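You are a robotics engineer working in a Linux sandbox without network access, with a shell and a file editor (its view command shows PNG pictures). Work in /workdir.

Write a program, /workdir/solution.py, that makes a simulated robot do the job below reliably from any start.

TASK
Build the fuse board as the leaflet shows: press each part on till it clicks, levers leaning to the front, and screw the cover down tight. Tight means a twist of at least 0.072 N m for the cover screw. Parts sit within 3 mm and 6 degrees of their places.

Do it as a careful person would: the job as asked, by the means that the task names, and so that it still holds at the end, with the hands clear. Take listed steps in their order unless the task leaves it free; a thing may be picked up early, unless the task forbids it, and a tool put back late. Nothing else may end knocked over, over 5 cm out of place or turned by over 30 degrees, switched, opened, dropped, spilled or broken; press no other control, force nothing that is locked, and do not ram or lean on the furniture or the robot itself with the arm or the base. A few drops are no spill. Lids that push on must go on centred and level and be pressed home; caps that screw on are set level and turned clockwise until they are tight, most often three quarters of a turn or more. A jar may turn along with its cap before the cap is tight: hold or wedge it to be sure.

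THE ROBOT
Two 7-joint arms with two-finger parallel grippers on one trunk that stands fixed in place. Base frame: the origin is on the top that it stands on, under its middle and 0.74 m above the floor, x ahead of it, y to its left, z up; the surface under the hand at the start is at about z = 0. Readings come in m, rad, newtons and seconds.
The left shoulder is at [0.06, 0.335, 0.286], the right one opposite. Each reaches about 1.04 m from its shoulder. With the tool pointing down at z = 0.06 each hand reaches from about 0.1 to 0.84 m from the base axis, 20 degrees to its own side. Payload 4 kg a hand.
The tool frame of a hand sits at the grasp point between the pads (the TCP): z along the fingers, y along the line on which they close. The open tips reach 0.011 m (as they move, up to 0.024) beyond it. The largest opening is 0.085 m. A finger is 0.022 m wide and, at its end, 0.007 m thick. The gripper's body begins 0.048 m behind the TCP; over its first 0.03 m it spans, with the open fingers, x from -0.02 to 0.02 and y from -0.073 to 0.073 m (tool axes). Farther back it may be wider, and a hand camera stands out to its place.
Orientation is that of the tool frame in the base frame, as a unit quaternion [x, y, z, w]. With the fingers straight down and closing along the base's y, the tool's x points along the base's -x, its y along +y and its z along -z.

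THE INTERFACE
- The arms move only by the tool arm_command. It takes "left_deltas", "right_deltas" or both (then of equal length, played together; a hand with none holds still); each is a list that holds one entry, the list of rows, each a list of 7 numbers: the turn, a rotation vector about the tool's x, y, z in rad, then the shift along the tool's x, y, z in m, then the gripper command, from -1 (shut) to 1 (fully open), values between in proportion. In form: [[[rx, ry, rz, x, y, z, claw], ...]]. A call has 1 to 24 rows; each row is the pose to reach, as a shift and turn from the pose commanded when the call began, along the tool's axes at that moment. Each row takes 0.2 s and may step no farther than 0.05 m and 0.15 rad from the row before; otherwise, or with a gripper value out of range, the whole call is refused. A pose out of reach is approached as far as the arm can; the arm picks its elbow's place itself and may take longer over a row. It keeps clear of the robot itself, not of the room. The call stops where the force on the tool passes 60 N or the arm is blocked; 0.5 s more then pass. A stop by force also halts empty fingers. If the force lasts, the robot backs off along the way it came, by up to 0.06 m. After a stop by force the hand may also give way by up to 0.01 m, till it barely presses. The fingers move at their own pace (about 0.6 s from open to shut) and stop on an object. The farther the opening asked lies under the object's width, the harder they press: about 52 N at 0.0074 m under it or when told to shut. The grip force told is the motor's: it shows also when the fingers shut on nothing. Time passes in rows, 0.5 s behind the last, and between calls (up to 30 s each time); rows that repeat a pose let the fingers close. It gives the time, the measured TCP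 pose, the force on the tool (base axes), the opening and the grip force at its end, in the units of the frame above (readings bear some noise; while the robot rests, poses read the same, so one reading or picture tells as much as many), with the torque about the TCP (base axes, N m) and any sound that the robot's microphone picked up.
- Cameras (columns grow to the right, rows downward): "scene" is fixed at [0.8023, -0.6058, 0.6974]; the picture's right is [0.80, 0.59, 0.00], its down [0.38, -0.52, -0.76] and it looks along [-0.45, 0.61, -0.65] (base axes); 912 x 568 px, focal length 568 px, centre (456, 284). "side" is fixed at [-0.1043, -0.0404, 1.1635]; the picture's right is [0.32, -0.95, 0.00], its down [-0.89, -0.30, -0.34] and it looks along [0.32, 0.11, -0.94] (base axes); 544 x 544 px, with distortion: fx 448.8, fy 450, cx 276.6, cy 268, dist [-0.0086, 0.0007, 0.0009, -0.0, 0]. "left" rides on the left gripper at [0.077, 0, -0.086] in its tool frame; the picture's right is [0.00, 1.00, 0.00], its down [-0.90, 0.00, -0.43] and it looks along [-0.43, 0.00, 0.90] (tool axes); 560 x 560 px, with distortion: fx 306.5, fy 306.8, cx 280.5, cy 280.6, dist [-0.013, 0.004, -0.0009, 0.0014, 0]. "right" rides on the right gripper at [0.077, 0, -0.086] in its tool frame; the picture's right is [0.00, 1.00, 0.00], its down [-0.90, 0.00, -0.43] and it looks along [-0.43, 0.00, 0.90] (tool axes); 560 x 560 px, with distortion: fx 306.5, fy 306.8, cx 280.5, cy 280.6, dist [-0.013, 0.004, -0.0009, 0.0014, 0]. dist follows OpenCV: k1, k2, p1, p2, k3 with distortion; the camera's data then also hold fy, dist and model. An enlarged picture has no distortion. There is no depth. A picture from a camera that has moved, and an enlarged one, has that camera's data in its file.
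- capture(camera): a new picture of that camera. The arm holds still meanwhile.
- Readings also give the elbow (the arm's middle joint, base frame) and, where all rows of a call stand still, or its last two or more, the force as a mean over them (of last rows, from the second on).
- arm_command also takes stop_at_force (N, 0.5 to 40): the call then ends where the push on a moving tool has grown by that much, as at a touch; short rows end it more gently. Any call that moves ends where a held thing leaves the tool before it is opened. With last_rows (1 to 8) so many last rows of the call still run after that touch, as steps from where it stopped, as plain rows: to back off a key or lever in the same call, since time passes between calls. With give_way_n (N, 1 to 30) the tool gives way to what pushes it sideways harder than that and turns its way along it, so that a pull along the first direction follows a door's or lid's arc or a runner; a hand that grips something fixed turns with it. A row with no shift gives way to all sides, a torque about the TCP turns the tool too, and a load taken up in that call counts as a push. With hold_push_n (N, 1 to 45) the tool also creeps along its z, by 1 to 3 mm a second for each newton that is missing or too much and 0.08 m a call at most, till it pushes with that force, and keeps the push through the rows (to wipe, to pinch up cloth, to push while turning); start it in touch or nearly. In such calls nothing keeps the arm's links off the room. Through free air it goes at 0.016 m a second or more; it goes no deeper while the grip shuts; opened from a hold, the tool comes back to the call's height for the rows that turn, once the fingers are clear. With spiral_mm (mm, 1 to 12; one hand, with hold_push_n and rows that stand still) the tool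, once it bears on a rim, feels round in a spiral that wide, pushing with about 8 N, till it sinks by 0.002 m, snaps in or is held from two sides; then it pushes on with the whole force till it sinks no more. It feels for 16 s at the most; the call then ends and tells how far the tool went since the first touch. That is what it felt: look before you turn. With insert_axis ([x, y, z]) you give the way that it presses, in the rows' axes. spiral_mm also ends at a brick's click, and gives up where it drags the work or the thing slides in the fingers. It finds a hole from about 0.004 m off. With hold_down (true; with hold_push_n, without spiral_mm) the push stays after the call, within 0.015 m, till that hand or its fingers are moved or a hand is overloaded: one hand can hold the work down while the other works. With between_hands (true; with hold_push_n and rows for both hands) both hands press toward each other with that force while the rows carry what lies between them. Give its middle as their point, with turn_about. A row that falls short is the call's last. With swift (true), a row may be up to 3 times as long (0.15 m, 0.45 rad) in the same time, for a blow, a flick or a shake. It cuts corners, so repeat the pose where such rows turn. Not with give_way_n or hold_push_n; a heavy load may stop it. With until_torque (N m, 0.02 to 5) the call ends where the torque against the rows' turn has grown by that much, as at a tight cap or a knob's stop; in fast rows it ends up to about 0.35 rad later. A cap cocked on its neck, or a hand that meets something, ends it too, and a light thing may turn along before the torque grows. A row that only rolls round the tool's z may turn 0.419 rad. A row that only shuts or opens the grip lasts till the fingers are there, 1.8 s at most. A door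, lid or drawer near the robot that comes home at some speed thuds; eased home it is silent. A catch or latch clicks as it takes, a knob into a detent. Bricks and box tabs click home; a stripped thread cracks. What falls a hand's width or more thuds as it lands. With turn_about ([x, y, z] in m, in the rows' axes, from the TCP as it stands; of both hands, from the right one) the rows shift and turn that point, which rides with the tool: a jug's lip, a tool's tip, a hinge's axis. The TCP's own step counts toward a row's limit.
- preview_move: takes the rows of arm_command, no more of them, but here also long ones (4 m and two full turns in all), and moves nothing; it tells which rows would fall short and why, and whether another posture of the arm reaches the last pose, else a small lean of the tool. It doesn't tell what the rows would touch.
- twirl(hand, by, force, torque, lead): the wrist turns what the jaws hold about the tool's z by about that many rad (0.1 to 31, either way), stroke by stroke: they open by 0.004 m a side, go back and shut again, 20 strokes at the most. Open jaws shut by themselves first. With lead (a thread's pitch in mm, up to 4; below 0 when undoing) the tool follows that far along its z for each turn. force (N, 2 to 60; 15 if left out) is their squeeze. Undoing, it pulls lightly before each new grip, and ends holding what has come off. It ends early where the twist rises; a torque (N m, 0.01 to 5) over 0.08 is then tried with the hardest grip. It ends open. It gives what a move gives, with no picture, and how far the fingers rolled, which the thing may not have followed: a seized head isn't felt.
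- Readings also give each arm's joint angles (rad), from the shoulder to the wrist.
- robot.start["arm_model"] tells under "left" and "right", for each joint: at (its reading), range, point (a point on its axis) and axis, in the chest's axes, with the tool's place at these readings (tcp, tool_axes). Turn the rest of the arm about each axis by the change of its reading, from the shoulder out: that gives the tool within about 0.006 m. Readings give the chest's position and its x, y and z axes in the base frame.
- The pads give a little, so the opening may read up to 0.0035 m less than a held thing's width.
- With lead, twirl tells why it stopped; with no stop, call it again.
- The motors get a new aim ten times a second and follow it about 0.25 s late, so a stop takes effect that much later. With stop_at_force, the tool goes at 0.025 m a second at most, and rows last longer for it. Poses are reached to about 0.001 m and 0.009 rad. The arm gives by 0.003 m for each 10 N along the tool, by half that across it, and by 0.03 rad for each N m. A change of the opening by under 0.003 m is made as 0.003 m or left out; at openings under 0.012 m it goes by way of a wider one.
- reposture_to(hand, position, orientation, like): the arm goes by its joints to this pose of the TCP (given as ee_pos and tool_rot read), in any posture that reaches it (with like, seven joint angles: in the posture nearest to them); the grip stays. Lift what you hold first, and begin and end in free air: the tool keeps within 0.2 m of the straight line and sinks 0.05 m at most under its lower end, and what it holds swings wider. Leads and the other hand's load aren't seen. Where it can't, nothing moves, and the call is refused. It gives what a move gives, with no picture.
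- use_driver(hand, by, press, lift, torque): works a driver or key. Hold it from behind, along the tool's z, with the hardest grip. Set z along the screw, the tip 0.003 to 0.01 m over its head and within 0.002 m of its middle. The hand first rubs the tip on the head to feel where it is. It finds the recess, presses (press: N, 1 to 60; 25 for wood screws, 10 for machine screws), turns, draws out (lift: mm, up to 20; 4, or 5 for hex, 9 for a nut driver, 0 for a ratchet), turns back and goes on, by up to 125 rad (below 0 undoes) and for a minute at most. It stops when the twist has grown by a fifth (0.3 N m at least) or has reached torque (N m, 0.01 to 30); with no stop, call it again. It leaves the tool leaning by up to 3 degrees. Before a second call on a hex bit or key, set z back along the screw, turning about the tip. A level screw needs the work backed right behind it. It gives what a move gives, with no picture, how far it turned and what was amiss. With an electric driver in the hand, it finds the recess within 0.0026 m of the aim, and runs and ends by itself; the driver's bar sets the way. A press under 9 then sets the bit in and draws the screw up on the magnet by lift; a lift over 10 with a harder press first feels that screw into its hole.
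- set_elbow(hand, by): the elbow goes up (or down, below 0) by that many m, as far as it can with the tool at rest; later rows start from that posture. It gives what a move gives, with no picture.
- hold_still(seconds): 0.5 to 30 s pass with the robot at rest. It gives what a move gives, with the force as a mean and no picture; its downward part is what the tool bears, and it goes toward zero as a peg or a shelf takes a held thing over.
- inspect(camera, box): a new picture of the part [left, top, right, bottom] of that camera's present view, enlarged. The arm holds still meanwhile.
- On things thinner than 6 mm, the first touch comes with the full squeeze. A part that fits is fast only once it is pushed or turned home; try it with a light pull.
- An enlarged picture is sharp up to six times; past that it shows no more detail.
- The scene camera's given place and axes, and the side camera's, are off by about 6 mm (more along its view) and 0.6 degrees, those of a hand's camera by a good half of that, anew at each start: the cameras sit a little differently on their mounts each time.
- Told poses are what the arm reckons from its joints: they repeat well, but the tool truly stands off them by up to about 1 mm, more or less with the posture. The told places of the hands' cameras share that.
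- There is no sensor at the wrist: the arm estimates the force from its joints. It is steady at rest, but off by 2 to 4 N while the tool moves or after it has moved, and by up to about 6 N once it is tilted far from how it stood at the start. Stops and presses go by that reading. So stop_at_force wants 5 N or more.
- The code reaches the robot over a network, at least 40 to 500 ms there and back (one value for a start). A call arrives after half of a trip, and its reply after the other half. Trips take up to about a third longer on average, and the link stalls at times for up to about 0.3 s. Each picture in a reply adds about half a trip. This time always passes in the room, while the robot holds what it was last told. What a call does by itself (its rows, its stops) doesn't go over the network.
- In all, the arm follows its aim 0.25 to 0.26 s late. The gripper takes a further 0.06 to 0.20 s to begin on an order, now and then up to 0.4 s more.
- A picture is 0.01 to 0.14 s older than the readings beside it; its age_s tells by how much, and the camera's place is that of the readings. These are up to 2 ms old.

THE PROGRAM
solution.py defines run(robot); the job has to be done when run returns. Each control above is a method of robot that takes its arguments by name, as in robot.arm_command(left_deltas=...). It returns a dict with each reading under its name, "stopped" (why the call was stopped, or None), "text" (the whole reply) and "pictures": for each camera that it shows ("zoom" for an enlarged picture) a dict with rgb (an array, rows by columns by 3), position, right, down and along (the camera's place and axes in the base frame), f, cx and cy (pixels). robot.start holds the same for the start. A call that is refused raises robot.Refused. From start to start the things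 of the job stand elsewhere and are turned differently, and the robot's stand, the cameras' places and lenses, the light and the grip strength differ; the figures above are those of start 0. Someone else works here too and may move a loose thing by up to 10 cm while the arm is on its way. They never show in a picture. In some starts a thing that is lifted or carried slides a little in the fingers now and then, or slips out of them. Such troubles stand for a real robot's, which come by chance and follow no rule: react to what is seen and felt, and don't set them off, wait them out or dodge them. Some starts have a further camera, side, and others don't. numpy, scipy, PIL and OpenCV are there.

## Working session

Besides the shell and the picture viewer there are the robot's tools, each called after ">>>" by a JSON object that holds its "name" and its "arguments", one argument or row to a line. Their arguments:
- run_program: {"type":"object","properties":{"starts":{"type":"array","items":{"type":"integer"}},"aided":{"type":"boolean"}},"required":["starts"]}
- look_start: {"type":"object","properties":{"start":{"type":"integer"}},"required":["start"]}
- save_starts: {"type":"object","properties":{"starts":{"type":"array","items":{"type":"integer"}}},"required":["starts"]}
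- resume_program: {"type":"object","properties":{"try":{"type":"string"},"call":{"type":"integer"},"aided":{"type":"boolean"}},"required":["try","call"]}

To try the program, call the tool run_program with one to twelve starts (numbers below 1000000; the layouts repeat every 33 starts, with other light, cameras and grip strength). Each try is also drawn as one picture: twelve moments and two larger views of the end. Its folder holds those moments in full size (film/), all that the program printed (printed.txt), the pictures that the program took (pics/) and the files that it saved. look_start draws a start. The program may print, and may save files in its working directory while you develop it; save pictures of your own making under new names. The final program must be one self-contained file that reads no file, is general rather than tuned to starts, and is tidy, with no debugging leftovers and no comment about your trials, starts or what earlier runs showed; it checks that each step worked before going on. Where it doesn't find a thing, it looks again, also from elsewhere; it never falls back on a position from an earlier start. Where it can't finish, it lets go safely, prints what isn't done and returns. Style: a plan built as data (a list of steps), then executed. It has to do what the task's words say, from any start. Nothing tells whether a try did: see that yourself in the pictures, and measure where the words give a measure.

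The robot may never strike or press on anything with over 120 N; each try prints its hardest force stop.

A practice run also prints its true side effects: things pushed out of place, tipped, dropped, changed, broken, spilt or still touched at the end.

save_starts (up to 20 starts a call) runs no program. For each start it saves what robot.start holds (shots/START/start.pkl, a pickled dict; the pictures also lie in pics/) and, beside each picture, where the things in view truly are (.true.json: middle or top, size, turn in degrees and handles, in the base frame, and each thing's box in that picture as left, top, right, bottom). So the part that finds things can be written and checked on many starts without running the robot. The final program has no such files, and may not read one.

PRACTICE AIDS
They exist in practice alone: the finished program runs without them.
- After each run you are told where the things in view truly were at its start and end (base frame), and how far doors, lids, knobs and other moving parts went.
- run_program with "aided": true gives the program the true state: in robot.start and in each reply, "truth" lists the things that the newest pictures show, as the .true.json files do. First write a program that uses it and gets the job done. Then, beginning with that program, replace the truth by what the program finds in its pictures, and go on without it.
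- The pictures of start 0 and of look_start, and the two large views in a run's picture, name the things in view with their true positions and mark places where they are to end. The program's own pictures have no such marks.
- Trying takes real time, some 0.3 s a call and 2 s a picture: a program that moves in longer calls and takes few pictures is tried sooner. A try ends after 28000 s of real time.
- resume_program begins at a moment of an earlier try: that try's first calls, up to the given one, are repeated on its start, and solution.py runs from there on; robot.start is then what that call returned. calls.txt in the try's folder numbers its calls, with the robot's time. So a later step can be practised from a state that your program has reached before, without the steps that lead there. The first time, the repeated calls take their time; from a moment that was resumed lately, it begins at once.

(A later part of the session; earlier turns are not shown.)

>>> {"name": "run_program", "arguments": {
  "starts": [448,449,450,451,452,453,454,455,456,457]
}}

```text
start 448: the program ran to its end; ended at 2146 s after 1163 calls; force stops 0; side effects: none; picture: runs/069_start448/film.png
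truly, at the start (base frame, m): fuse board cover middle [0.377, 0.527, 0.025], turned -83.0 degrees; blank module middle [0.361, -0.079, 0.036], turned -115.0 degrees; green breaker middle [0.257, -0.068, 0.041], turned -95.0 degrees; yellow breaker middle [0.247, -0.232, 0.041], turned -112.0 degrees; grey breaker middle [0.252, -0.172, 0.041], turned -96.0 degrees; blue breaker middle [0.346, -0.001, 0.041], turned -115.0 degrees; purple breaker middle [0.244, -0.126, 0.041], turned -88.0 degrees; earth leakage trip middle [0.479, -0.063, 0.018], turned 120.0 degrees; surge module middle [0.385, -0.239, 0.037], turned -96.0 degrees; main isolator middle [0.114, 0.027, 0.018], turned -111.0 degrees; busbar middle [0.041, 0.463, 0.01], turned 90.0 degrees; green terminal bar middle [0.201, -0.333, 0.008], turned 104.0 degrees; blue terminal bar middle [0.155, -0.128, 0.008], turned 109.0 degrees; green screwdriver middle [0.475, 0.207, 0.015], turned -95.0 degrees; leaflet middle [0.657, 0.185, 0.133], turned -92.0 degrees
truly, at the end (base frame, m): fuse board cover middle [0.316, 0.186, 0.065], turned -90.0 degrees; blank module middle [0.306, 0.275, 0.045], turned -90.0 degrees; green breaker middle [0.305, 0.257, 0.05], turned -90.0 degrees; yellow breaker middle [0.305, 0.239, 0.05], turned -90.0 degrees; grey breaker middle [0.306, 0.221, 0.05], turned -90.0 degrees; blue breaker middle [0.306, 0.203, 0.05], turned -90.0 degrees; purple breaker middle [0.305, 0.185, 0.05], turned -90.0 degrees; earth leakage trip middle [0.305, 0.158, 0.05], turned -90.0 degrees; surge module middle [0.305, 0.131, 0.046], turned -90.0 degrees; main isolator middle [0.305, 0.104, 0.05], turned -90.0 degrees; green terminal bar middle [0.381, 0.243, 0.043], turned -90.0 degrees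; blue terminal bar middle [0.381, 0.127, 0.043], turned 90.0 degrees; cover screw middle [0.315, 0.062, 0.069], turned 101.0 degrees
find everything
press on the green bar
press on the blue bar
press on the isolator
  the isolator is not as it was
press on the surge module
press on the earth leakage trip
press on the purple breaker
press on the blue breaker
press on the grey breaker
press on the yellow breaker
press on the green breaker
press on the blank
press on the busbar
put on the cover
set a screw in the left hole
set a screw in the right hole
tighten the screw on the left
  tight at 0.40 N m
tighten the screw on the right
  tight at 0.28 N m
put the screwdriver back
take the hands away
The fuse board is built.

start 449: the program ran to its end; ended at 1891 s after 1068 calls; force stops 0; side effects: none; picture: runs/069_start449/film.png
truly, at the start (base frame, m): fuse board cover middle [0.413, 0.437, 0.025], turned -91.0 degrees; blank module middle [0.349, -0.15, 0.036], turned -100.0 degrees; green breaker middle [0.324, -0.083, 0.041], turned -94.0 degrees; yellow breaker middle [0.254, -0.388, 0.041], turned -98.0 degrees; grey breaker middle [0.189, -0.174, 0.041], turned -108.0 degrees; blue breaker middle [0.19, -0.117, 0.041], turned -92.0 degrees; purple breaker middle [0.145, -0.229, 0.041], turned -83.0 degrees; earth leakage trip middle [0.35, -0.248, 0.041], turned -97.0 degrees; surge module middle [0.357, -0.333, 0.037], turned -93.0 degrees; main isolator middle [0.145, 0.008, 0.018], turned 37.0 degrees; busbar middle [0.056, 0.2, 0.01], turned -16.0 degrees; green terminal bar middle [0.517, -0.322, 0.008], turned -9.0 degrees; blue terminal bar middle [0.59, -0.173, 0.008], turned -169.0 degrees; leaflet middle [0.643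, 0.161, 0.133], turned -88.0 degrees; green screwdriver middle [0.502, 0.07, 0.015], turned -87.0 degrees; leaflet middle [0.916, 0.085, 0.133], turned 90.0 degrees
truly, at the end (base frame, m): fuse board cover middle [0.316, 0.086, 0.065], turned -90.0 degrees; blank module middle [0.305, 0.175, 0.045], turned -90.0 degrees; green breaker middle [0.306, 0.157, 0.05], turned -90.0 degrees; yellow breaker middle [0.306, 0.139, 0.05], turned -90.0 degrees; grey breaker middle [0.306, 0.121, 0.05], turned -90.0 degrees; blue breaker middle [0.306, 0.103, 0.05], turned -90.0 degrees; purple breaker middle [0.306, 0.085, 0.05], turned -90.0 degrees; earth leakage trip middle [0.305, 0.058, 0.05], turned -90.0 degrees; surge module middle [0.306, 0.031, 0.046], turned -90.0 degrees; main isolator middle [0.305, 0.004, 0.05], turned -90.0 degrees; busbar middle [0.263, 0.112, 0.061], turned -90.0 degrees; green terminal bar middle [0.381, 0.143, 0.043], turned 90.0 degrees; blue terminal bar middle [0.381, 0.027, 0.043], turned -90.0 degrees; cover screw middle [0.316, -0.038, 0.07], turned 114.0 degrees
find everything
press on the green bar
press on the blue bar
press on the isolator
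press on the surge module
press on the earth leakage trip
press on the purple breaker
press on the blue breaker
press on the grey breaker
press on the yellow breaker
press on the green breaker
press on the blank
press on the busbar
put on the cover
set a screw in the left hole
set a screw in the right hole
tighten the screw on the left
  tight at 0.35 N m
tighten the screw on the right
  tight at 0.77 N m
put the screwdriver back
take the hands away
The fuse board is built.

start 450: the program ran to its end; ended at 1832 s after 1097 calls; force stops 0; side effects: none; picture: runs/069_start450/film.png
truly, at the start (base frame, m): fuse board cover middle [0.318, 0.464, 0.025], turned -88.0 degrees; blank module middle [0.373, -0.081, 0.036], turned -68.0 degrees; green breaker middle [0.078, -0.073, 0.041], turned -84.0 degrees; yellow breaker middle [0.081, -0.152, 0.041], turned -66.0 degrees; grey breaker middle [0.188, -0.122, 0.041], turned -75.0 degrees; blue breaker middle [0.228, -0.062, 0.041], turned -113.0 degrees; purple breaker middle [0.207, -0.221, 0.041], turned -72.0 degrees; earth leakage trip middle [0.317, -0.21, 0.018], turned 37.0 degrees; surge module middle [0.322, -0.283, 0.037], turned -86.0 degrees; main isolator middle [0.223, -0.339, 0.018], turned 66.0 degrees; busbar middle [0.101, 0.457, 0.01], turned 33.0 degrees; green terminal bar middle [0.48, -0.193, 0.008], turned -138.0 degrees; blue terminal bar middle [0.434, -0.301, 0.008], turned 87.0 degrees; leaflet middle [0.582, 0.154, 0.133], turned -89.0 degrees; green screwdriver middle [0.431, 0.113, 0.015], turned -89.0 degrees
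truly, at the end (base frame, m): fuse board cover middle [0.266, 0.136, 0.065], turned -90.0 degrees; blank module middle [0.255, 0.225, 0.045], turned -90.0 degrees; green breaker middle [0.256, 0.207, 0.05], turned -90.0 degrees; yellow breaker middle [0.255, 0.189, 0.05], turned -90.0 degrees; grey breaker middle [0.256, 0.171, 0.05], turned -90.0 degrees; blue breaker middle [0.255, 0.153, 0.05], turned -90.0 degrees; purple breaker middle [0.256, 0.135, 0.05], turned -90.0 degrees; earth leakage trip middle [0.255, 0.109, 0.05], turned -90.0 degrees; surge module middle [0.256, 0.081, 0.046], turned -90.0 degrees; main isolator middle [0.256, 0.054, 0.05], turned -90.0 degrees; busbar middle [0.213, 0.162, 0.061], turned -90.0 degrees; green terminal bar middle [0.331, 0.193, 0.043], turned 90.0 degrees; blue terminal bar middle [0.331, 0.077, 0.043], turned -90.0 degrees; cover screw middle [0.265, 0.012, 0.069], turned -51.0 degrees
find everything
press on the green bar
press on the blue bar
press on the isolator
press on the surge module
press on the earth leakage trip
press on the purple breaker
press on the blue breaker
press on the grey breaker
press on the yellow breaker
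press on the green breaker
press on the blank
press on the busbar
put on the cover
set a screw in the left hole
set a screw in the right hole
tighten the screw on the left
  tight at 0.88 N m
tighten the screw on the right
  tight at 0.25 N m
put the screwdriver back
take the hands away
The fuse board is built.

start 451: the program ran to its end; ended at 1928 s after 1234 calls; force stops 0; side effects: none; picture: runs/069_start451/film.png
truly, at the start (base frame, m): fuse board cover middle [0.931, -0.098, 0.025], turned 172.0 degrees; blank module middle [0.329, 0.063, 0.036], turned -162.0 degrees; green breaker middle [0.417, 0.179, 0.041], turned 146.0 degrees; yellow breaker middle [0.142, 0.147, 0.041], turned -154.0 degrees; grey breaker middle [0.204, 0.169, 0.041], turned -174.0 degrees; blue breaker middle [0.385, 0.063, 0.041], turned 167.0 degrees; purple breaker middle [0.248, -0.007, 0.041], turned 176.0 degrees; earth leakage trip middle [0.423, -0.173, 0.018], turned -83.0 degrees; surge module middle [0.147, -0.043, 0.037], turned -153.0 degrees; main isolator middle [0.218, -0.186, 0.018], turned 118.0 degrees; busbar middle [0.882, 0.206, 0.01], turned 51.0 degrees; green terminal bar middle [0.309, -0.161, 0.008], turned -95.0 degrees; blue terminal bar middle [0.358, -0.046, 0.008], turned 79.0 degrees; cover screw middle [0.842, 0.074, 0.016], turned -180.0 degrees; cover screw middle [0.798, 0.074, 0.016], turned -180.0 degrees; leaflet middle [0.586, -0.348, 0.133], turned 178.0 degrees
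truly, at the end (base frame, m): fuse board cover middle [0.586, -0.015, 0.065], turned 180.0 degrees; blank module middle [0.675, -0.006, 0.045], turned -180.0 degrees; green breaker middle [0.657, -0.005, 0.05], turned 180.0 degrees; yellow breaker middle [0.639, -0.005, 0.05], turned -180.0 degrees; grey breaker middle [0.621, -0.005, 0.05], turned 180.0 degrees; blue breaker middle [0.603, -0.005, 0.05], turned -180.0 degrees; purple breaker middle [0.585, -0.005, 0.05], turned 180.0 degrees; earth leakage trip middle [0.558, -0.005, 0.05], turned -180.0 degrees; surge module middle [0.531, -0.006, 0.046], turned 180.0 degrees; main isolator middle [0.504, -0.006, 0.05], turned 180.0 degrees; busbar middle [0.612, 0.037, 0.061], turned -180.0 degrees; green terminal bar middle [0.643, -0.082, 0.043], turned 0.0 degrees; blue terminal bar middle [0.527, -0.081, 0.043], turned -180.0 degrees; cover screw middle [0.708, -0.015, 0.069], turned 125.0 degrees; cover screw middle [0.462, -0.016, 0.069], turned -22.0 degrees
find everything
press on the green bar
press on the blue bar
press on the isolator
press on the surge module
press on the earth leakage trip
press on the purple breaker
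  the purple breaker wasn't lifted: stopped in row 5 (right hand): the held thing left the tool; the commanded pose is now the measured one
  something is under the purple breaker
press on the blue breaker
press on the grey breaker
press on the yellow breaker
press on the green breaker
press on the blank
press on the busbar
put on the cover
set a screw in the left hole
set a screw in the right hole
tighten the screw on the left
  the screwdriver has slid off the first screw
  tight at 0.29 N m
tighten the screw on the right
  tight at 0.42 N m
put the screwdriver back
take the hands away
The fuse board is built.

start 452: the program ran to its end; ended at 2117 s after 1129 calls; force stops 0; side effects: none; picture: runs/069_start452/film.png
truly, at the start (base frame, m): fuse board cover middle [0.38, 0.487, 0.025], turned -91.0 degrees; blank module middle [0.425, -0.078, 0.036], turned -98.0 degrees; green breaker middle [0.213, -0.073, 0.041], turned -67.0 degrees; yellow breaker middle [0.355, -0.167, 0.041], turned -87.0 degrees; grey breaker middle [0.199, -0.221, 0.041], turned -98.0 degrees; blue breaker middle [0.135, 0.047, 0.041], turned -97.0 degrees; purple breaker middle [0.242, -0.17, 0.041], turned -98.0 degrees; earth leakage trip middle [0.435, -0.335, 0.018], turned 144.0 degrees; surge module middle [0.44, -0.25, 0.037], turned -115.0 degrees; main isolator middle [0.13, 0.218, 0.018], turned 167.0 degrees; busbar middle [0.084, 0.481, 0.01], turned -156.0 degrees; green terminal bar middle [0.319, -0.025, 0.008], turned -57.0 degrees; blue terminal bar middle [0.107, -0.04, 0.008], turned -155.0 degrees; green screwdriver middle [0.489, 0.114, 0.015], turned -87.0 degrees; leaflet middle [0.646, 0.111, 0.133], turned -88.0 degrees
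truly, at the end (base frame, m): fuse board cover middle [0.316, 0.186, 0.065], turned -90.0 degrees; blank module middle [0.306, 0.275, 0.045], turned -90.0 degrees; green breaker middle [0.306, 0.257, 0.05], turned -90.0 degrees; yellow breaker middle [0.305, 0.239, 0.05], turned -90.0 degrees; grey breaker middle [0.305, 0.221, 0.05], turned -90.0 degrees; blue breaker middle [0.305, 0.203, 0.05], turned -90.0 degrees; purple breaker middle [0.306, 0.185, 0.05], turned -90.0 degrees; earth leakage trip middle [0.305, 0.159, 0.05], turned -90.0 degrees; surge module middle [0.306, 0.131, 0.046], turned -90.0 degrees; main isolator middle [0.305, 0.104, 0.05], turned -90.0 degrees; busbar middle [0.263, 0.212, 0.061], turned -90.0 degrees; green terminal bar middle [0.381, 0.243, 0.043], turned 90.0 degrees; blue terminal bar middle [0.381, 0.127, 0.043], turned -90.0 degrees; cover screw middle [0.315, 0.062, 0.069], turned 114.0 degrees
find everything
press on the green bar
press on the blue bar
press on the isolator
press on the surge module
press on the earth leakage trip
press on the purple breaker
press on the blue breaker
press on the grey breaker
press on the yellow breaker
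press on the green breaker
press on the blank
press on the busbar
put on the cover
set a screw in the left hole
set a screw in the right hole
tighten the screw on the left
  tight at 0.37 N m
tighten the screw on the right
  tight at 0.37 N m
put the screwdriver back
take the hands away
The fuse board is built.

start 453: the program ran to its end; ended at 2100 s after 1198 calls; force stops 0; side effects: none; picture: runs/069_start453/film.png
truly, at the start (base frame, m): fuse board cover middle [0.383, 0.526, 0.025], turned -92.0 degrees; blank module middle [0.426, -0.096, 0.036], turned -106.0 degrees; green breaker middle [0.115, 0.041, 0.041], turned -103.0 degrees; yellow breaker middle [0.164, -0.267, 0.041], turned -86.0 degrees; grey breaker middle [0.219, -0.189, 0.041], turned -111.0 degrees; blue breaker middle [0.245, 0.013, 0.041], turned -95.0 degrees; purple breaker middle [0.246, -0.091, 0.041], turned -120.0 degrees; earth leakage trip middle [0.546, -0.223, 0.018], turned -44.0 degrees; surge module middle [0.35, -0.153, 0.037], turned -106.0 degrees; main isolator middle [0.116, -0.068, 0.018], turned 72.0 degrees; busbar middle [0.106, 0.579, 0.01], turned -162.0 degrees; green terminal bar middle [0.227, -0.344, 0.008], turned -163.0 degrees; blue terminal bar middle [0.395, -0.013, 0.008], turned 42.0 degrees; leaflet middle [0.652, 0.28, 0.133], turned -88.0 degrees; green screwdriver middle [0.491, 0.234, 0.015], turned -79.0 degrees
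truly, at the end (base frame, m): fuse board cover middle [0.316, 0.185, 0.065], turned -90.0 degrees; blank module middle [0.306, 0.275, 0.045], turned -90.0 degrees; green breaker middle [0.306, 0.257, 0.05], turned -90.0 degrees; yellow breaker middle [0.306, 0.239, 0.05], turned -90.0 degrees; grey breaker middle [0.305, 0.221, 0.05], turned -90.0 degrees; blue breaker middle [0.306, 0.203, 0.05], turned -90.0 degrees; purple breaker middle [0.306, 0.185, 0.05], turned -90.0 degrees; earth leakage trip middle [0.305, 0.158, 0.05], turned -90.0 degrees; surge module middle [0.306, 0.131, 0.046], turned -90.0 degrees; main isolator middle [0.305, 0.104, 0.05], turned -90.0 degrees; blue terminal bar middle [0.381, 0.127, 0.043], turned -90.0 degrees; cover screw middle [0.315, 0.062, 0.069], turned 111.0 degrees
find everything
press on the green bar
press on the blue bar
  the blue bar wasn't lifted: stopped in row 5 (right hand): the held thing left the tool; the commanded pose is now the measured one
  the blue bar is not as it was
  the blue bar is not as it was
  the blue bar is not as it was
  the blue bar is not as it was
  the blue bar is not as it was
press on the isolator
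press on the surge module
press on the earth leakage trip
press on the purple breaker
press on the blue breaker
press on the grey breaker
press on the yellow breaker
press on the green breaker
press on the blank
press on the busbar
put on the cover
  the cover is not as it was
set a screw in the left hole
set a screw in the right hole
tighten the screw on the left
  tight at 0.48 N m
tighten the screw on the right
  tight at 0.29 N m
put the screwdriver back
take the hands away
The fuse board is built.

start 454: the program ran to its end; ended at 1328 s after 722 calls; force stops 0; side effects: none; picture: runs/069_start454/film.png
truly, at the start (base frame, m): fuse board cover middle [0.396, 0.533, 0.025], turned -86.0 degrees; blank module middle [0.25, 0.018, 0.036], turned -99.0 degrees; green breaker middle [0.133, 0.025, 0.041], turned -105.0 degrees; yellow breaker middle [0.239, -0.257, 0.041], turned -93.0 degrees; grey breaker middle [0.105, -0.148, 0.041], turned -71.0 degrees; blue breaker middle [0.273, -0.038, 0.041], turned -107.0 degrees; purple breaker middle [0.138, -0.074, 0.041], turned -84.0 degrees; earth leakage trip middle [0.56, -0.157, 0.018], turned -83.0 degrees; surge module middle [0.341, -0.153, 0.037], turned -90.0 degrees; main isolator middle [0.469, -0.012, 0.018], turned 30.0 degrees; busbar middle [0.125, 0.471, 0.01], turned 159.0 degrees; green terminal bar middle [0.281, -0.327, 0.008], turned -129.0 degrees; blue terminal bar middle [0.388, -0.322, 0.008], turned 12.0 degrees; cover screw middle [0.225, 0.442, 0.016], turned -90.0 degrees; cover screw middle [0.225, 0.398, 0.016], turned -90.0 degrees; leaflet middle [0.636, 0.171, 0.133], turned -90.0 degrees
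truly, at the end (base frame, m): fuse board cover middle [0.396, 0.533, 0.025], turned -86.0 degrees; blank module middle [0.306, 0.275, 0.045], turned -90.0 degrees; green breaker middle [0.306, 0.257, 0.05], turned -90.0 degrees; yellow breaker middle [0.306, 0.239, 0.05], turned -90.0 degrees; grey breaker middle [0.306, 0.221, 0.05], turned -90.0 degrees; blue breaker middle [0.306, 0.203, 0.05], turned -90.0 degrees; purple breaker middle [0.305, 0.185, 0.05], turned -90.0 degrees; earth leakage trip middle [0.305, 0.158, 0.05], turned -90.0 degrees; surge module middle [0.306, 0.131, 0.046], turned -90.0 degrees; main isolator middle [0.306, 0.104, 0.05], turned -90.0 degrees; busbar middle [0.116, 0.343, 0.015], turned 100.0 degrees; green terminal bar middle [0.381, 0.243, 0.043], turned 90.0 degrees; blue terminal bar middle [0.381, 0.127, 0.043], turned 90.0 degrees; cover screw middle [0.225, 0.442, 0.016], turned -90.0 degrees; cover screw middle [0.225, 0.398, 0.016], turned -90.0 degrees
find everything
press on the green bar
press on the blue bar
press on the isolator
  the fingers shut to 0 mm at the isolator
press on the surge module
press on the earth leakage trip
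press on the purple breaker
press on the blue breaker
press on the grey breaker
press on the yellow breaker
press on the green breaker
press on the blank
press on the busbar
  the left arm was stopped: stopped in row 6 (left hand): the held thing left the tool; the commanded pose is now the measured one
  no way to take the busbar is found
  no way to take the busbar is found
  no way to take the busbar is found
  no way to take the busbar is found
  no way to take the busbar is found
  no way to take the busbar is found
  no way to take the busbar is found
  no way to take the busbar is found
  no way to take the busbar is found
Stopped: it went wrong too often. Not done: press on the busbar; put on the cover; set a screw in the left hole; set a screw in the right hole; tighten the screw on the left; tighten the screw on the right; put the screwdriver back; take the hands away.

start 455: the program ran to its end; ended at 2138 s after 1357 calls; force stops 0; side effects: none; picture: runs/069_start455/film.png
truly, at the start (base frame, m): fuse board cover middle [0.367, 0.506, 0.025], turned -87.0 degrees; blank module middle [0.261, 0.003, 0.036], turned -70.0 degrees; green breaker middle [0.138, -0.029, 0.041], turned -89.0 degrees; yellow breaker middle [0.132, -0.187, 0.041], turned -114.0 degrees; grey breaker middle [0.27, -0.236, 0.041], turned -82.0 degrees; blue breaker middle [0.141, 0.057, 0.041], turned -66.0 degrees; purple breaker middle [0.117, -0.103, 0.041], turned -119.0 degrees; earth leakage trip middle [0.432, -0.338, 0.018], turned -70.0 degrees; surge module middle [0.367, -0.213, 0.037], turned -55.0 degrees; main isolator middle [0.458, -0.022, 0.018], turned -43.0 degrees; busbar middle [0.134, 0.51, 0.01], turned -71.0 degrees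; green terminal bar middle [0.469, -0.126, 0.008], turned 127.0 degrees; blue terminal bar middle [0.624, -0.219, 0.008], turned -169.0 degrees; green screwdriver middle [0.469, 0.153, 0.015], turned -87.0 degrees; leaflet middle [0.643, 0.127, 0.133], turned -93.0 degrees
truly, at the end (base frame, m): fuse board cover middle [0.316, 0.186, 0.065], turned -90.0 degrees; blank module middle [0.305, 0.275, 0.045], turned -90.0 degrees; green breaker middle [0.305, 0.257, 0.05], turned -90.0 degrees; yellow breaker middle [0.306, 0.239, 0.05], turned -90.0 degrees; grey breaker middle [0.306, 0.221, 0.05], turned -90.0 degrees; blue breaker middle [0.306, 0.203, 0.05], turned -90.0 degrees; purple breaker middle [0.306, 0.185, 0.05], turned -90.0 degrees; earth leakage trip middle [0.305, 0.159, 0.05], turned -90.0 degrees; surge module middle [0.306, 0.13, 0.046], turned -90.0 degrees; main isolator middle [0.305, 0.104, 0.05], turned -90.0 degrees; busbar middle [0.263, 0.212, 0.061], turned -90.0 degrees; green terminal bar middle [0.381, 0.243, 0.043], turned -90.0 degrees; blue terminal bar middle [0.381, 0.127, 0.043], turned 90.0 degrees; cover screw middle [0.315, 0.062, 0.069], turned -172.0 degrees
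find everything
press on the green bar
press on the blue bar
press on the isolator
press on the surge module
press on the earth leakage trip
press on the purple breaker
press on the blue breaker
press on the grey breaker
press on the yellow breaker
press on the green breaker
press on the blank
press on the busbar
put on the cover
  the cover doesn't sit in its place
  the cover doesn't sit in its place
  the cover doesn't sit in its place
  the cover met something 4 mm above its place
  the cover met something 6 mm above its place
  the cover met something 4 mm above its place
  the cover met something 4 mm above its place
  the cover doesn't sit in its place
set a screw in the left hole
set a screw in the right hole
tighten the screw on the left
  tight at 0.30 N m
tighten the screw on the right
  tight at 0.49 N m
put the screwdriver back
take the hands away
The fuse board is built.

start 456: the program ran to its end; ended at 2325 s after 1192 calls; force stops 0; side effects: none; picture: runs/069_start456/film.png
truly, at the start (base frame, m): fuse board cover middle [0.392, 0.551, 0.025], turned 98.0 degrees; blank module middle [0.356, -0.095, 0.036], turned -90.0 degrees; green breaker middle [0.122, -0.023, 0.041], turned -61.0 degrees; yellow breaker middle [0.121, -0.144, 0.041], turned -98.0 degrees; grey breaker middle [0.124, -0.098, 0.041], turned -90.0 degrees; blue breaker middle [0.261, -0.026, 0.041], turned -70.0 degrees; purple breaker middle [0.346, -0.136, 0.041], turned -99.0 degrees; earth leakage trip middle [0.103, 0.108, 0.018], turned 161.0 degrees; surge module middle [0.434, -0.184, 0.037], turned -91.0 degrees; main isolator middle [0.395, -0.017, 0.018], turned 5.0 degrees; busbar middle [0.161, 0.251, 0.01], turned 88.0 degrees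; green terminal bar middle [0.566, -0.114, 0.008], turned -171.0 degrees; blue terminal bar middle [0.538, -0.056, 0.008], turned 11.0 degrees; leaflet middle [0.632, 0.216, 0.133], turned -88.0 degrees; green screwdriver middle [0.492, 0.241, 0.015], turned -91.0 degrees
truly, at the end (base frame, m): fuse board cover middle [0.316, 0.184, 0.065], turned -90.0 degrees; blank module middle [0.306, 0.275, 0.045], turned -90.0 degrees; green breaker middle [0.305, 0.257, 0.05], turned -90.0 degrees; yellow breaker middle [0.305, 0.239, 0.05], turned -90.0 degrees; grey breaker middle [0.305, 0.221, 0.05], turned -90.0 degrees; blue breaker middle [0.305, 0.203, 0.05], turned -90.0 degrees; purple breaker middle [0.305, 0.185, 0.05], turned -90.0 degrees; earth leakage trip middle [0.305, 0.158, 0.05], turned -90.0 degrees; surge module middle [0.306, 0.13, 0.046], turned -90.0 degrees; main isolator middle [0.305, 0.104, 0.05], turned -90.0 degrees; busbar middle [0.263, 0.212, 0.061], turned -90.0 degrees; green terminal bar middle [0.381, 0.243, 0.043], turned -90.0 degrees; blue terminal bar middle [0.381, 0.127, 0.043], turned -90.0 degrees; cover screw middle [0.315, 0.062, 0.069], turned 86.0 degrees
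find everything
press on the green bar
press on the blue bar
press on the isolator
press on the surge module
press on the earth leakage trip
press on the purple breaker
press on the blue breaker
press on the grey breaker
press on the yellow breaker
press on the green breaker
  the green breaker is not as it was
press on the blank
press on the busbar
  the left arm was stopped: it fell short
  the busbar has slid in the fingers
put on the cover
set a screw in the left hole
set a screw in the right hole
tighten the screw on the left
  tight at 0.33 N m
tighten the screw on the right
  tight at 0.48 N m
put the screwdriver back
take the hands away
The fuse board is built.

start 457: the program ran to its end; ended at 1958 s after 1159 calls; force stops 0; side effects: none; picture: runs/069_start457/film.png
truly, at the start (base frame, m): fuse board cover middle [0.38, 0.489, 0.025], turned -96.0 degrees; blank module middle [0.297, -0.113, 0.036], turned -78.0 degrees; green breaker middle [0.123, 0.014, 0.041], turned -81.0 degrees; yellow breaker middle [0.34, -0.273, 0.041], turned -112.0 degrees; grey breaker middle [0.138, -0.202, 0.041], turned -62.0 degrees; blue breaker middle [0.226, -0.018, 0.041], turned -113.0 degrees; purple breaker middle [0.122, -0.127, 0.041], turned -55.0 degrees; earth leakage trip middle [0.563, -0.148, 0.018], turned -70.0 degrees; surge module middle [0.346, -0.168, 0.037], turned -74.0 degrees; main isolator middle [0.387, -0.023, 0.018], turned -14.0 degrees; busbar middle [0.075, 0.446, 0.01], turned 33.0 degrees; green terminal bar middle [0.443, -0.276, 0.008], turned -115.0 degrees; blue terminal bar middle [0.468, -0.023, 0.008], turned 57.0 degrees; cover screw middle [0.225, 0.442, 0.016], turned -90.0 degrees; cover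 screw middle [0.225, 0.398, 0.016], turned -90.0 degrees; green screwdriver middle [0.492, 0.159, 0.015], turned -94.0 degrees
truly, at the end (base frame, m): fuse board cover middle [0.316, 0.186, 0.065], turned -90.0 degrees; blank module middle [0.305, 0.275, 0.045], turned -90.0 degrees; green breaker middle [0.306, 0.257, 0.05], turned -90.0 degrees; yellow breaker middle [0.306, 0.239, 0.05], turned -90.0 degrees; grey breaker middle [0.305, 0.221, 0.05], turned -90.0 degrees; blue breaker middle [0.306, 0.203, 0.05], turned -90.0 degrees; purple breaker middle [0.306, 0.185, 0.05], turned -90.0 degrees; earth leakage trip middle [0.305, 0.158, 0.05], turned -90.0 degrees; surge module middle [0.306, 0.131, 0.046], turned -90.0 degrees; main isolator middle [0.305, 0.105, 0.05], turned -90.0 degrees; busbar middle [0.263, 0.212, 0.061], turned -90.0 degrees; green terminal bar middle [0.381, 0.243, 0.043], turned -90.0 degrees; blue terminal bar middle [0.381, 0.127, 0.043], turned 90.0 degrees; cover screw middle [0.315, 0.062, 0.069], turned 118.0 degrees
find everything
press on the green bar
press on the blue bar
press on the isolator
press on the surge module
press on the earth leakage trip
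press on the purple breaker
press on the blue breaker
press on the grey breaker
press on the yellow breaker
press on the green breaker
press on the blank
press on the busbar
  the busbar is not as it was
  the fingers shut to 0 mm at the busbar
put on the cover
set a screw in the left hole
set a screw in the right hole
tighten the screw on the left
  tight at 0.25 N m
tighten the screw on the right
  tight at 0.28 N m
put the screwdriver back
take the hands away
The fuse board is built.
```

```bash
cd /workdir; cp solution.py tmp/solution_069.py; mkdir -p tmp/src_069; cp src/*.py tmp/src_069/; ls runs/069_start454 runs/069_start454/film; ls runs/069_start454/pics | tail -30; tail -60 runs/069_start454/calls.txt | cut -c1-200
```

```text
runs/069_start454:
calls.txt
film
film.png
pics
printed.txt
solution.py

runs/069_start454/film:
00_0s.png
01_38s.png
02_67s.png
03_161s.png
04_236s.png
05_336s.png
06_419s.png
07_579s.png
08_795s.png
09_1036s.png
10_1154s.png
11_1328s.png
708_left.json
708_left.png
714_left.json
714_left.png
720_left.json
720_left.png
727_left.json
727_left.png
729_left.json
729_left.png
733_left.json
733_left.png
736_left.json
736_left.png
741_left.json
741_left.png
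745_left.json
745_left.png
751_left.json
751_left.png
756_left.json
756_left.png
763_left.json
763_left.png
765_left.json
765_left.png
769_left.json
769_left.png
773_left.json
773_left.png
663 1204.0 s capture
664 1208.2 s arm_command
665 1211.2 s arm_command
666 1214.0 s arm_command
667 1216.8 s arm_command
668 1217.0 s capture
669 1218.9 s arm_command
670 1219.9 s arm_command
671 1225.1 s arm_command
672 1227.9 s arm_command
673 1230.8 s arm_command
674 1232.8 s arm_command
675 1233.0 s capture
676 1236.1 s arm_command
677 1236.2 s capture
678 1238.1 s arm_command
679 1239.2 s arm_command
680 1242.3 s arm_command
681 1242.4 s capture
682 1246.0 s arm_command
683 1247.0 s arm_command
684 1247.2 s capture
685 1249.0 s arm_command
686 1250.0 s arm_command
687 1253.6 s arm_command
688 1254.6 s arm_command
689 1254.8 s capture
690 1258.8 s arm_command
691 1261.7 s arm_command
692 1264.2 s arm_command
693 1264.3 s capture
694 1266.1 s arm_command
695 1267.1 s arm_command
696 1272.0 s arm_command
697 1274.8 s arm_command
698 1276.7 s arm_command
699 1276.8 s capture
700 1281.0 s arm_command
701 1283.9 s arm_command
702 1287.9 s arm_command
703 1288.0 s capture
704 1290.0 s arm_command
705 1291.0 s arm_command
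706 1297.5 s arm_command
707 1300.3 s arm_command
708 1303.9 s arm_command
709 1305.3 s arm_command
710 1305.5 s capture
711 1307.9 s arm_command
712 1308.0 s capture
713 1309.8 s arm_command
714 1311.0 s arm_command
715 1313.5 s arm_command
716 1313.6 s capture
717 1317.9 s arm_command
718 1320.8 s arm_command
719 1322.3 s arm_command
720 1322.4 s capture
721 1326.1 s arm_command
722 1327.9 s arm_command
```

View /workdir/runs/069_start454/film.png

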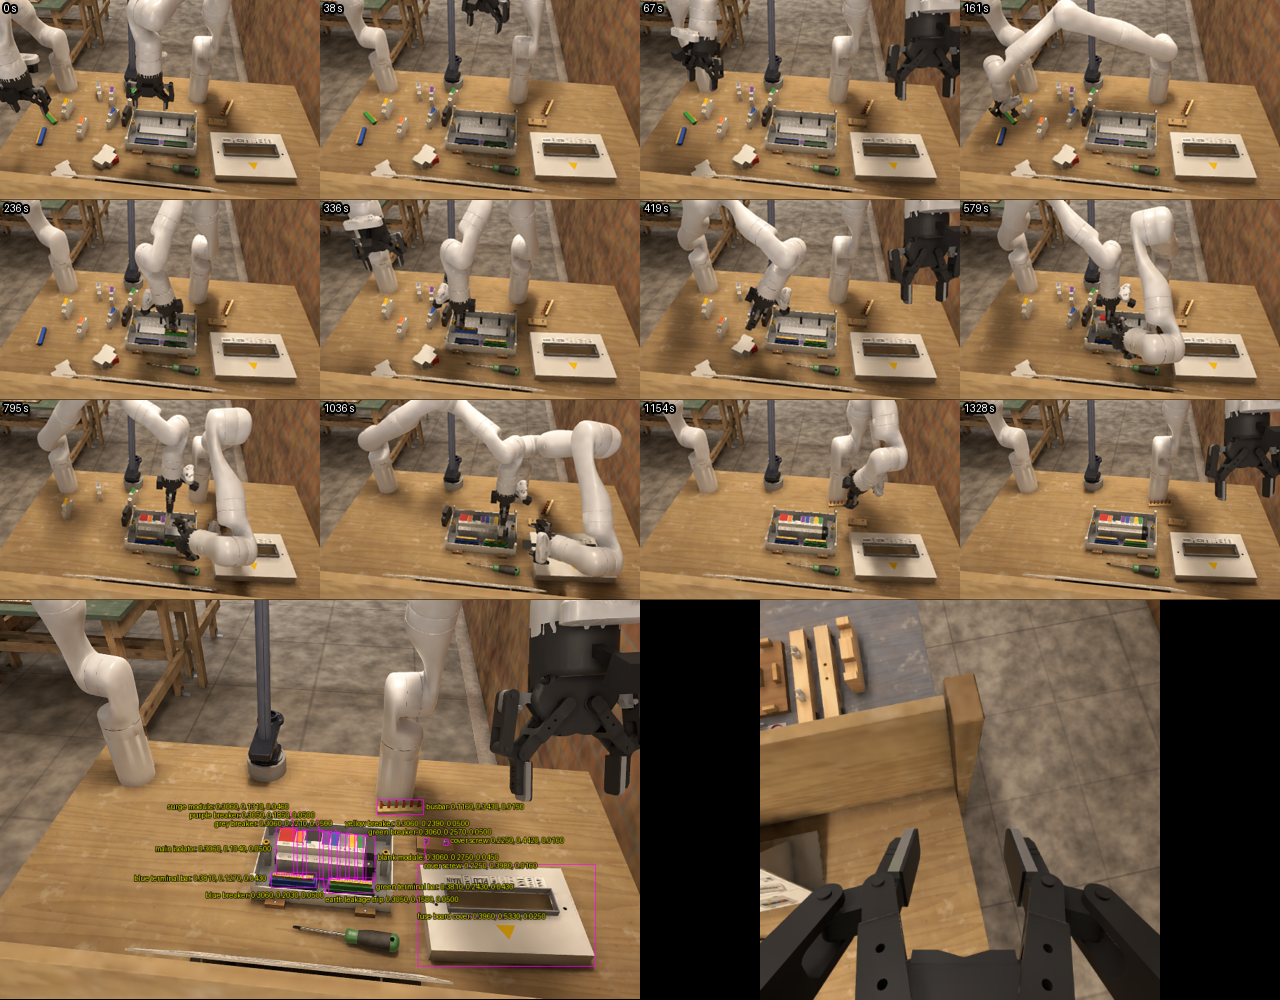

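```bash
cd /workdir; ls runs/069_start454/pics | grep png | tail -42 | tr '\n' ' '; python - <<'E'
import cv2,glob,numpy as np
fs=sorted(glob.glob('runs/069_start454/pics/*.png'))[-36:]
ims=[]
for f in fs[:20]:
    im=cv2.resize(cv2.imread(f),(320,320)); cv2.putText(im,f.split('/')[-1],(4,16),0,0.5,(0,255,255),1); ims.append(im)
cv2.imwrite('tmp/m.png',np.vstack([np.hstack(ims[i:i+5]) for i in range(0,20,5)]))
E
```

```text
593_right.png 595_right.png 600_right.png 602_right.png 605_right.png 606_zoom.png 612_right.png 613_zoom.png 616_right.png 617_zoom.png 632_right.png 637_right.png 639_right.png 642_right.png 643_zoom.png 648_right.png 649_zoom.png 651_right.png 652_zoom.png 675_left.png 680_left.png 685_left.png 687_left.png 693_left.png 698_left.png 700_left.png 704_left.png 708_left.png 714_left.png 720_left.png 727_left.png 729_left.png 733_left.png 736_left.png 741_left.png 745_left.png 751_left.png 756_left.png 763_left.png 765_left.png 769_left.png 773_left.png 
```

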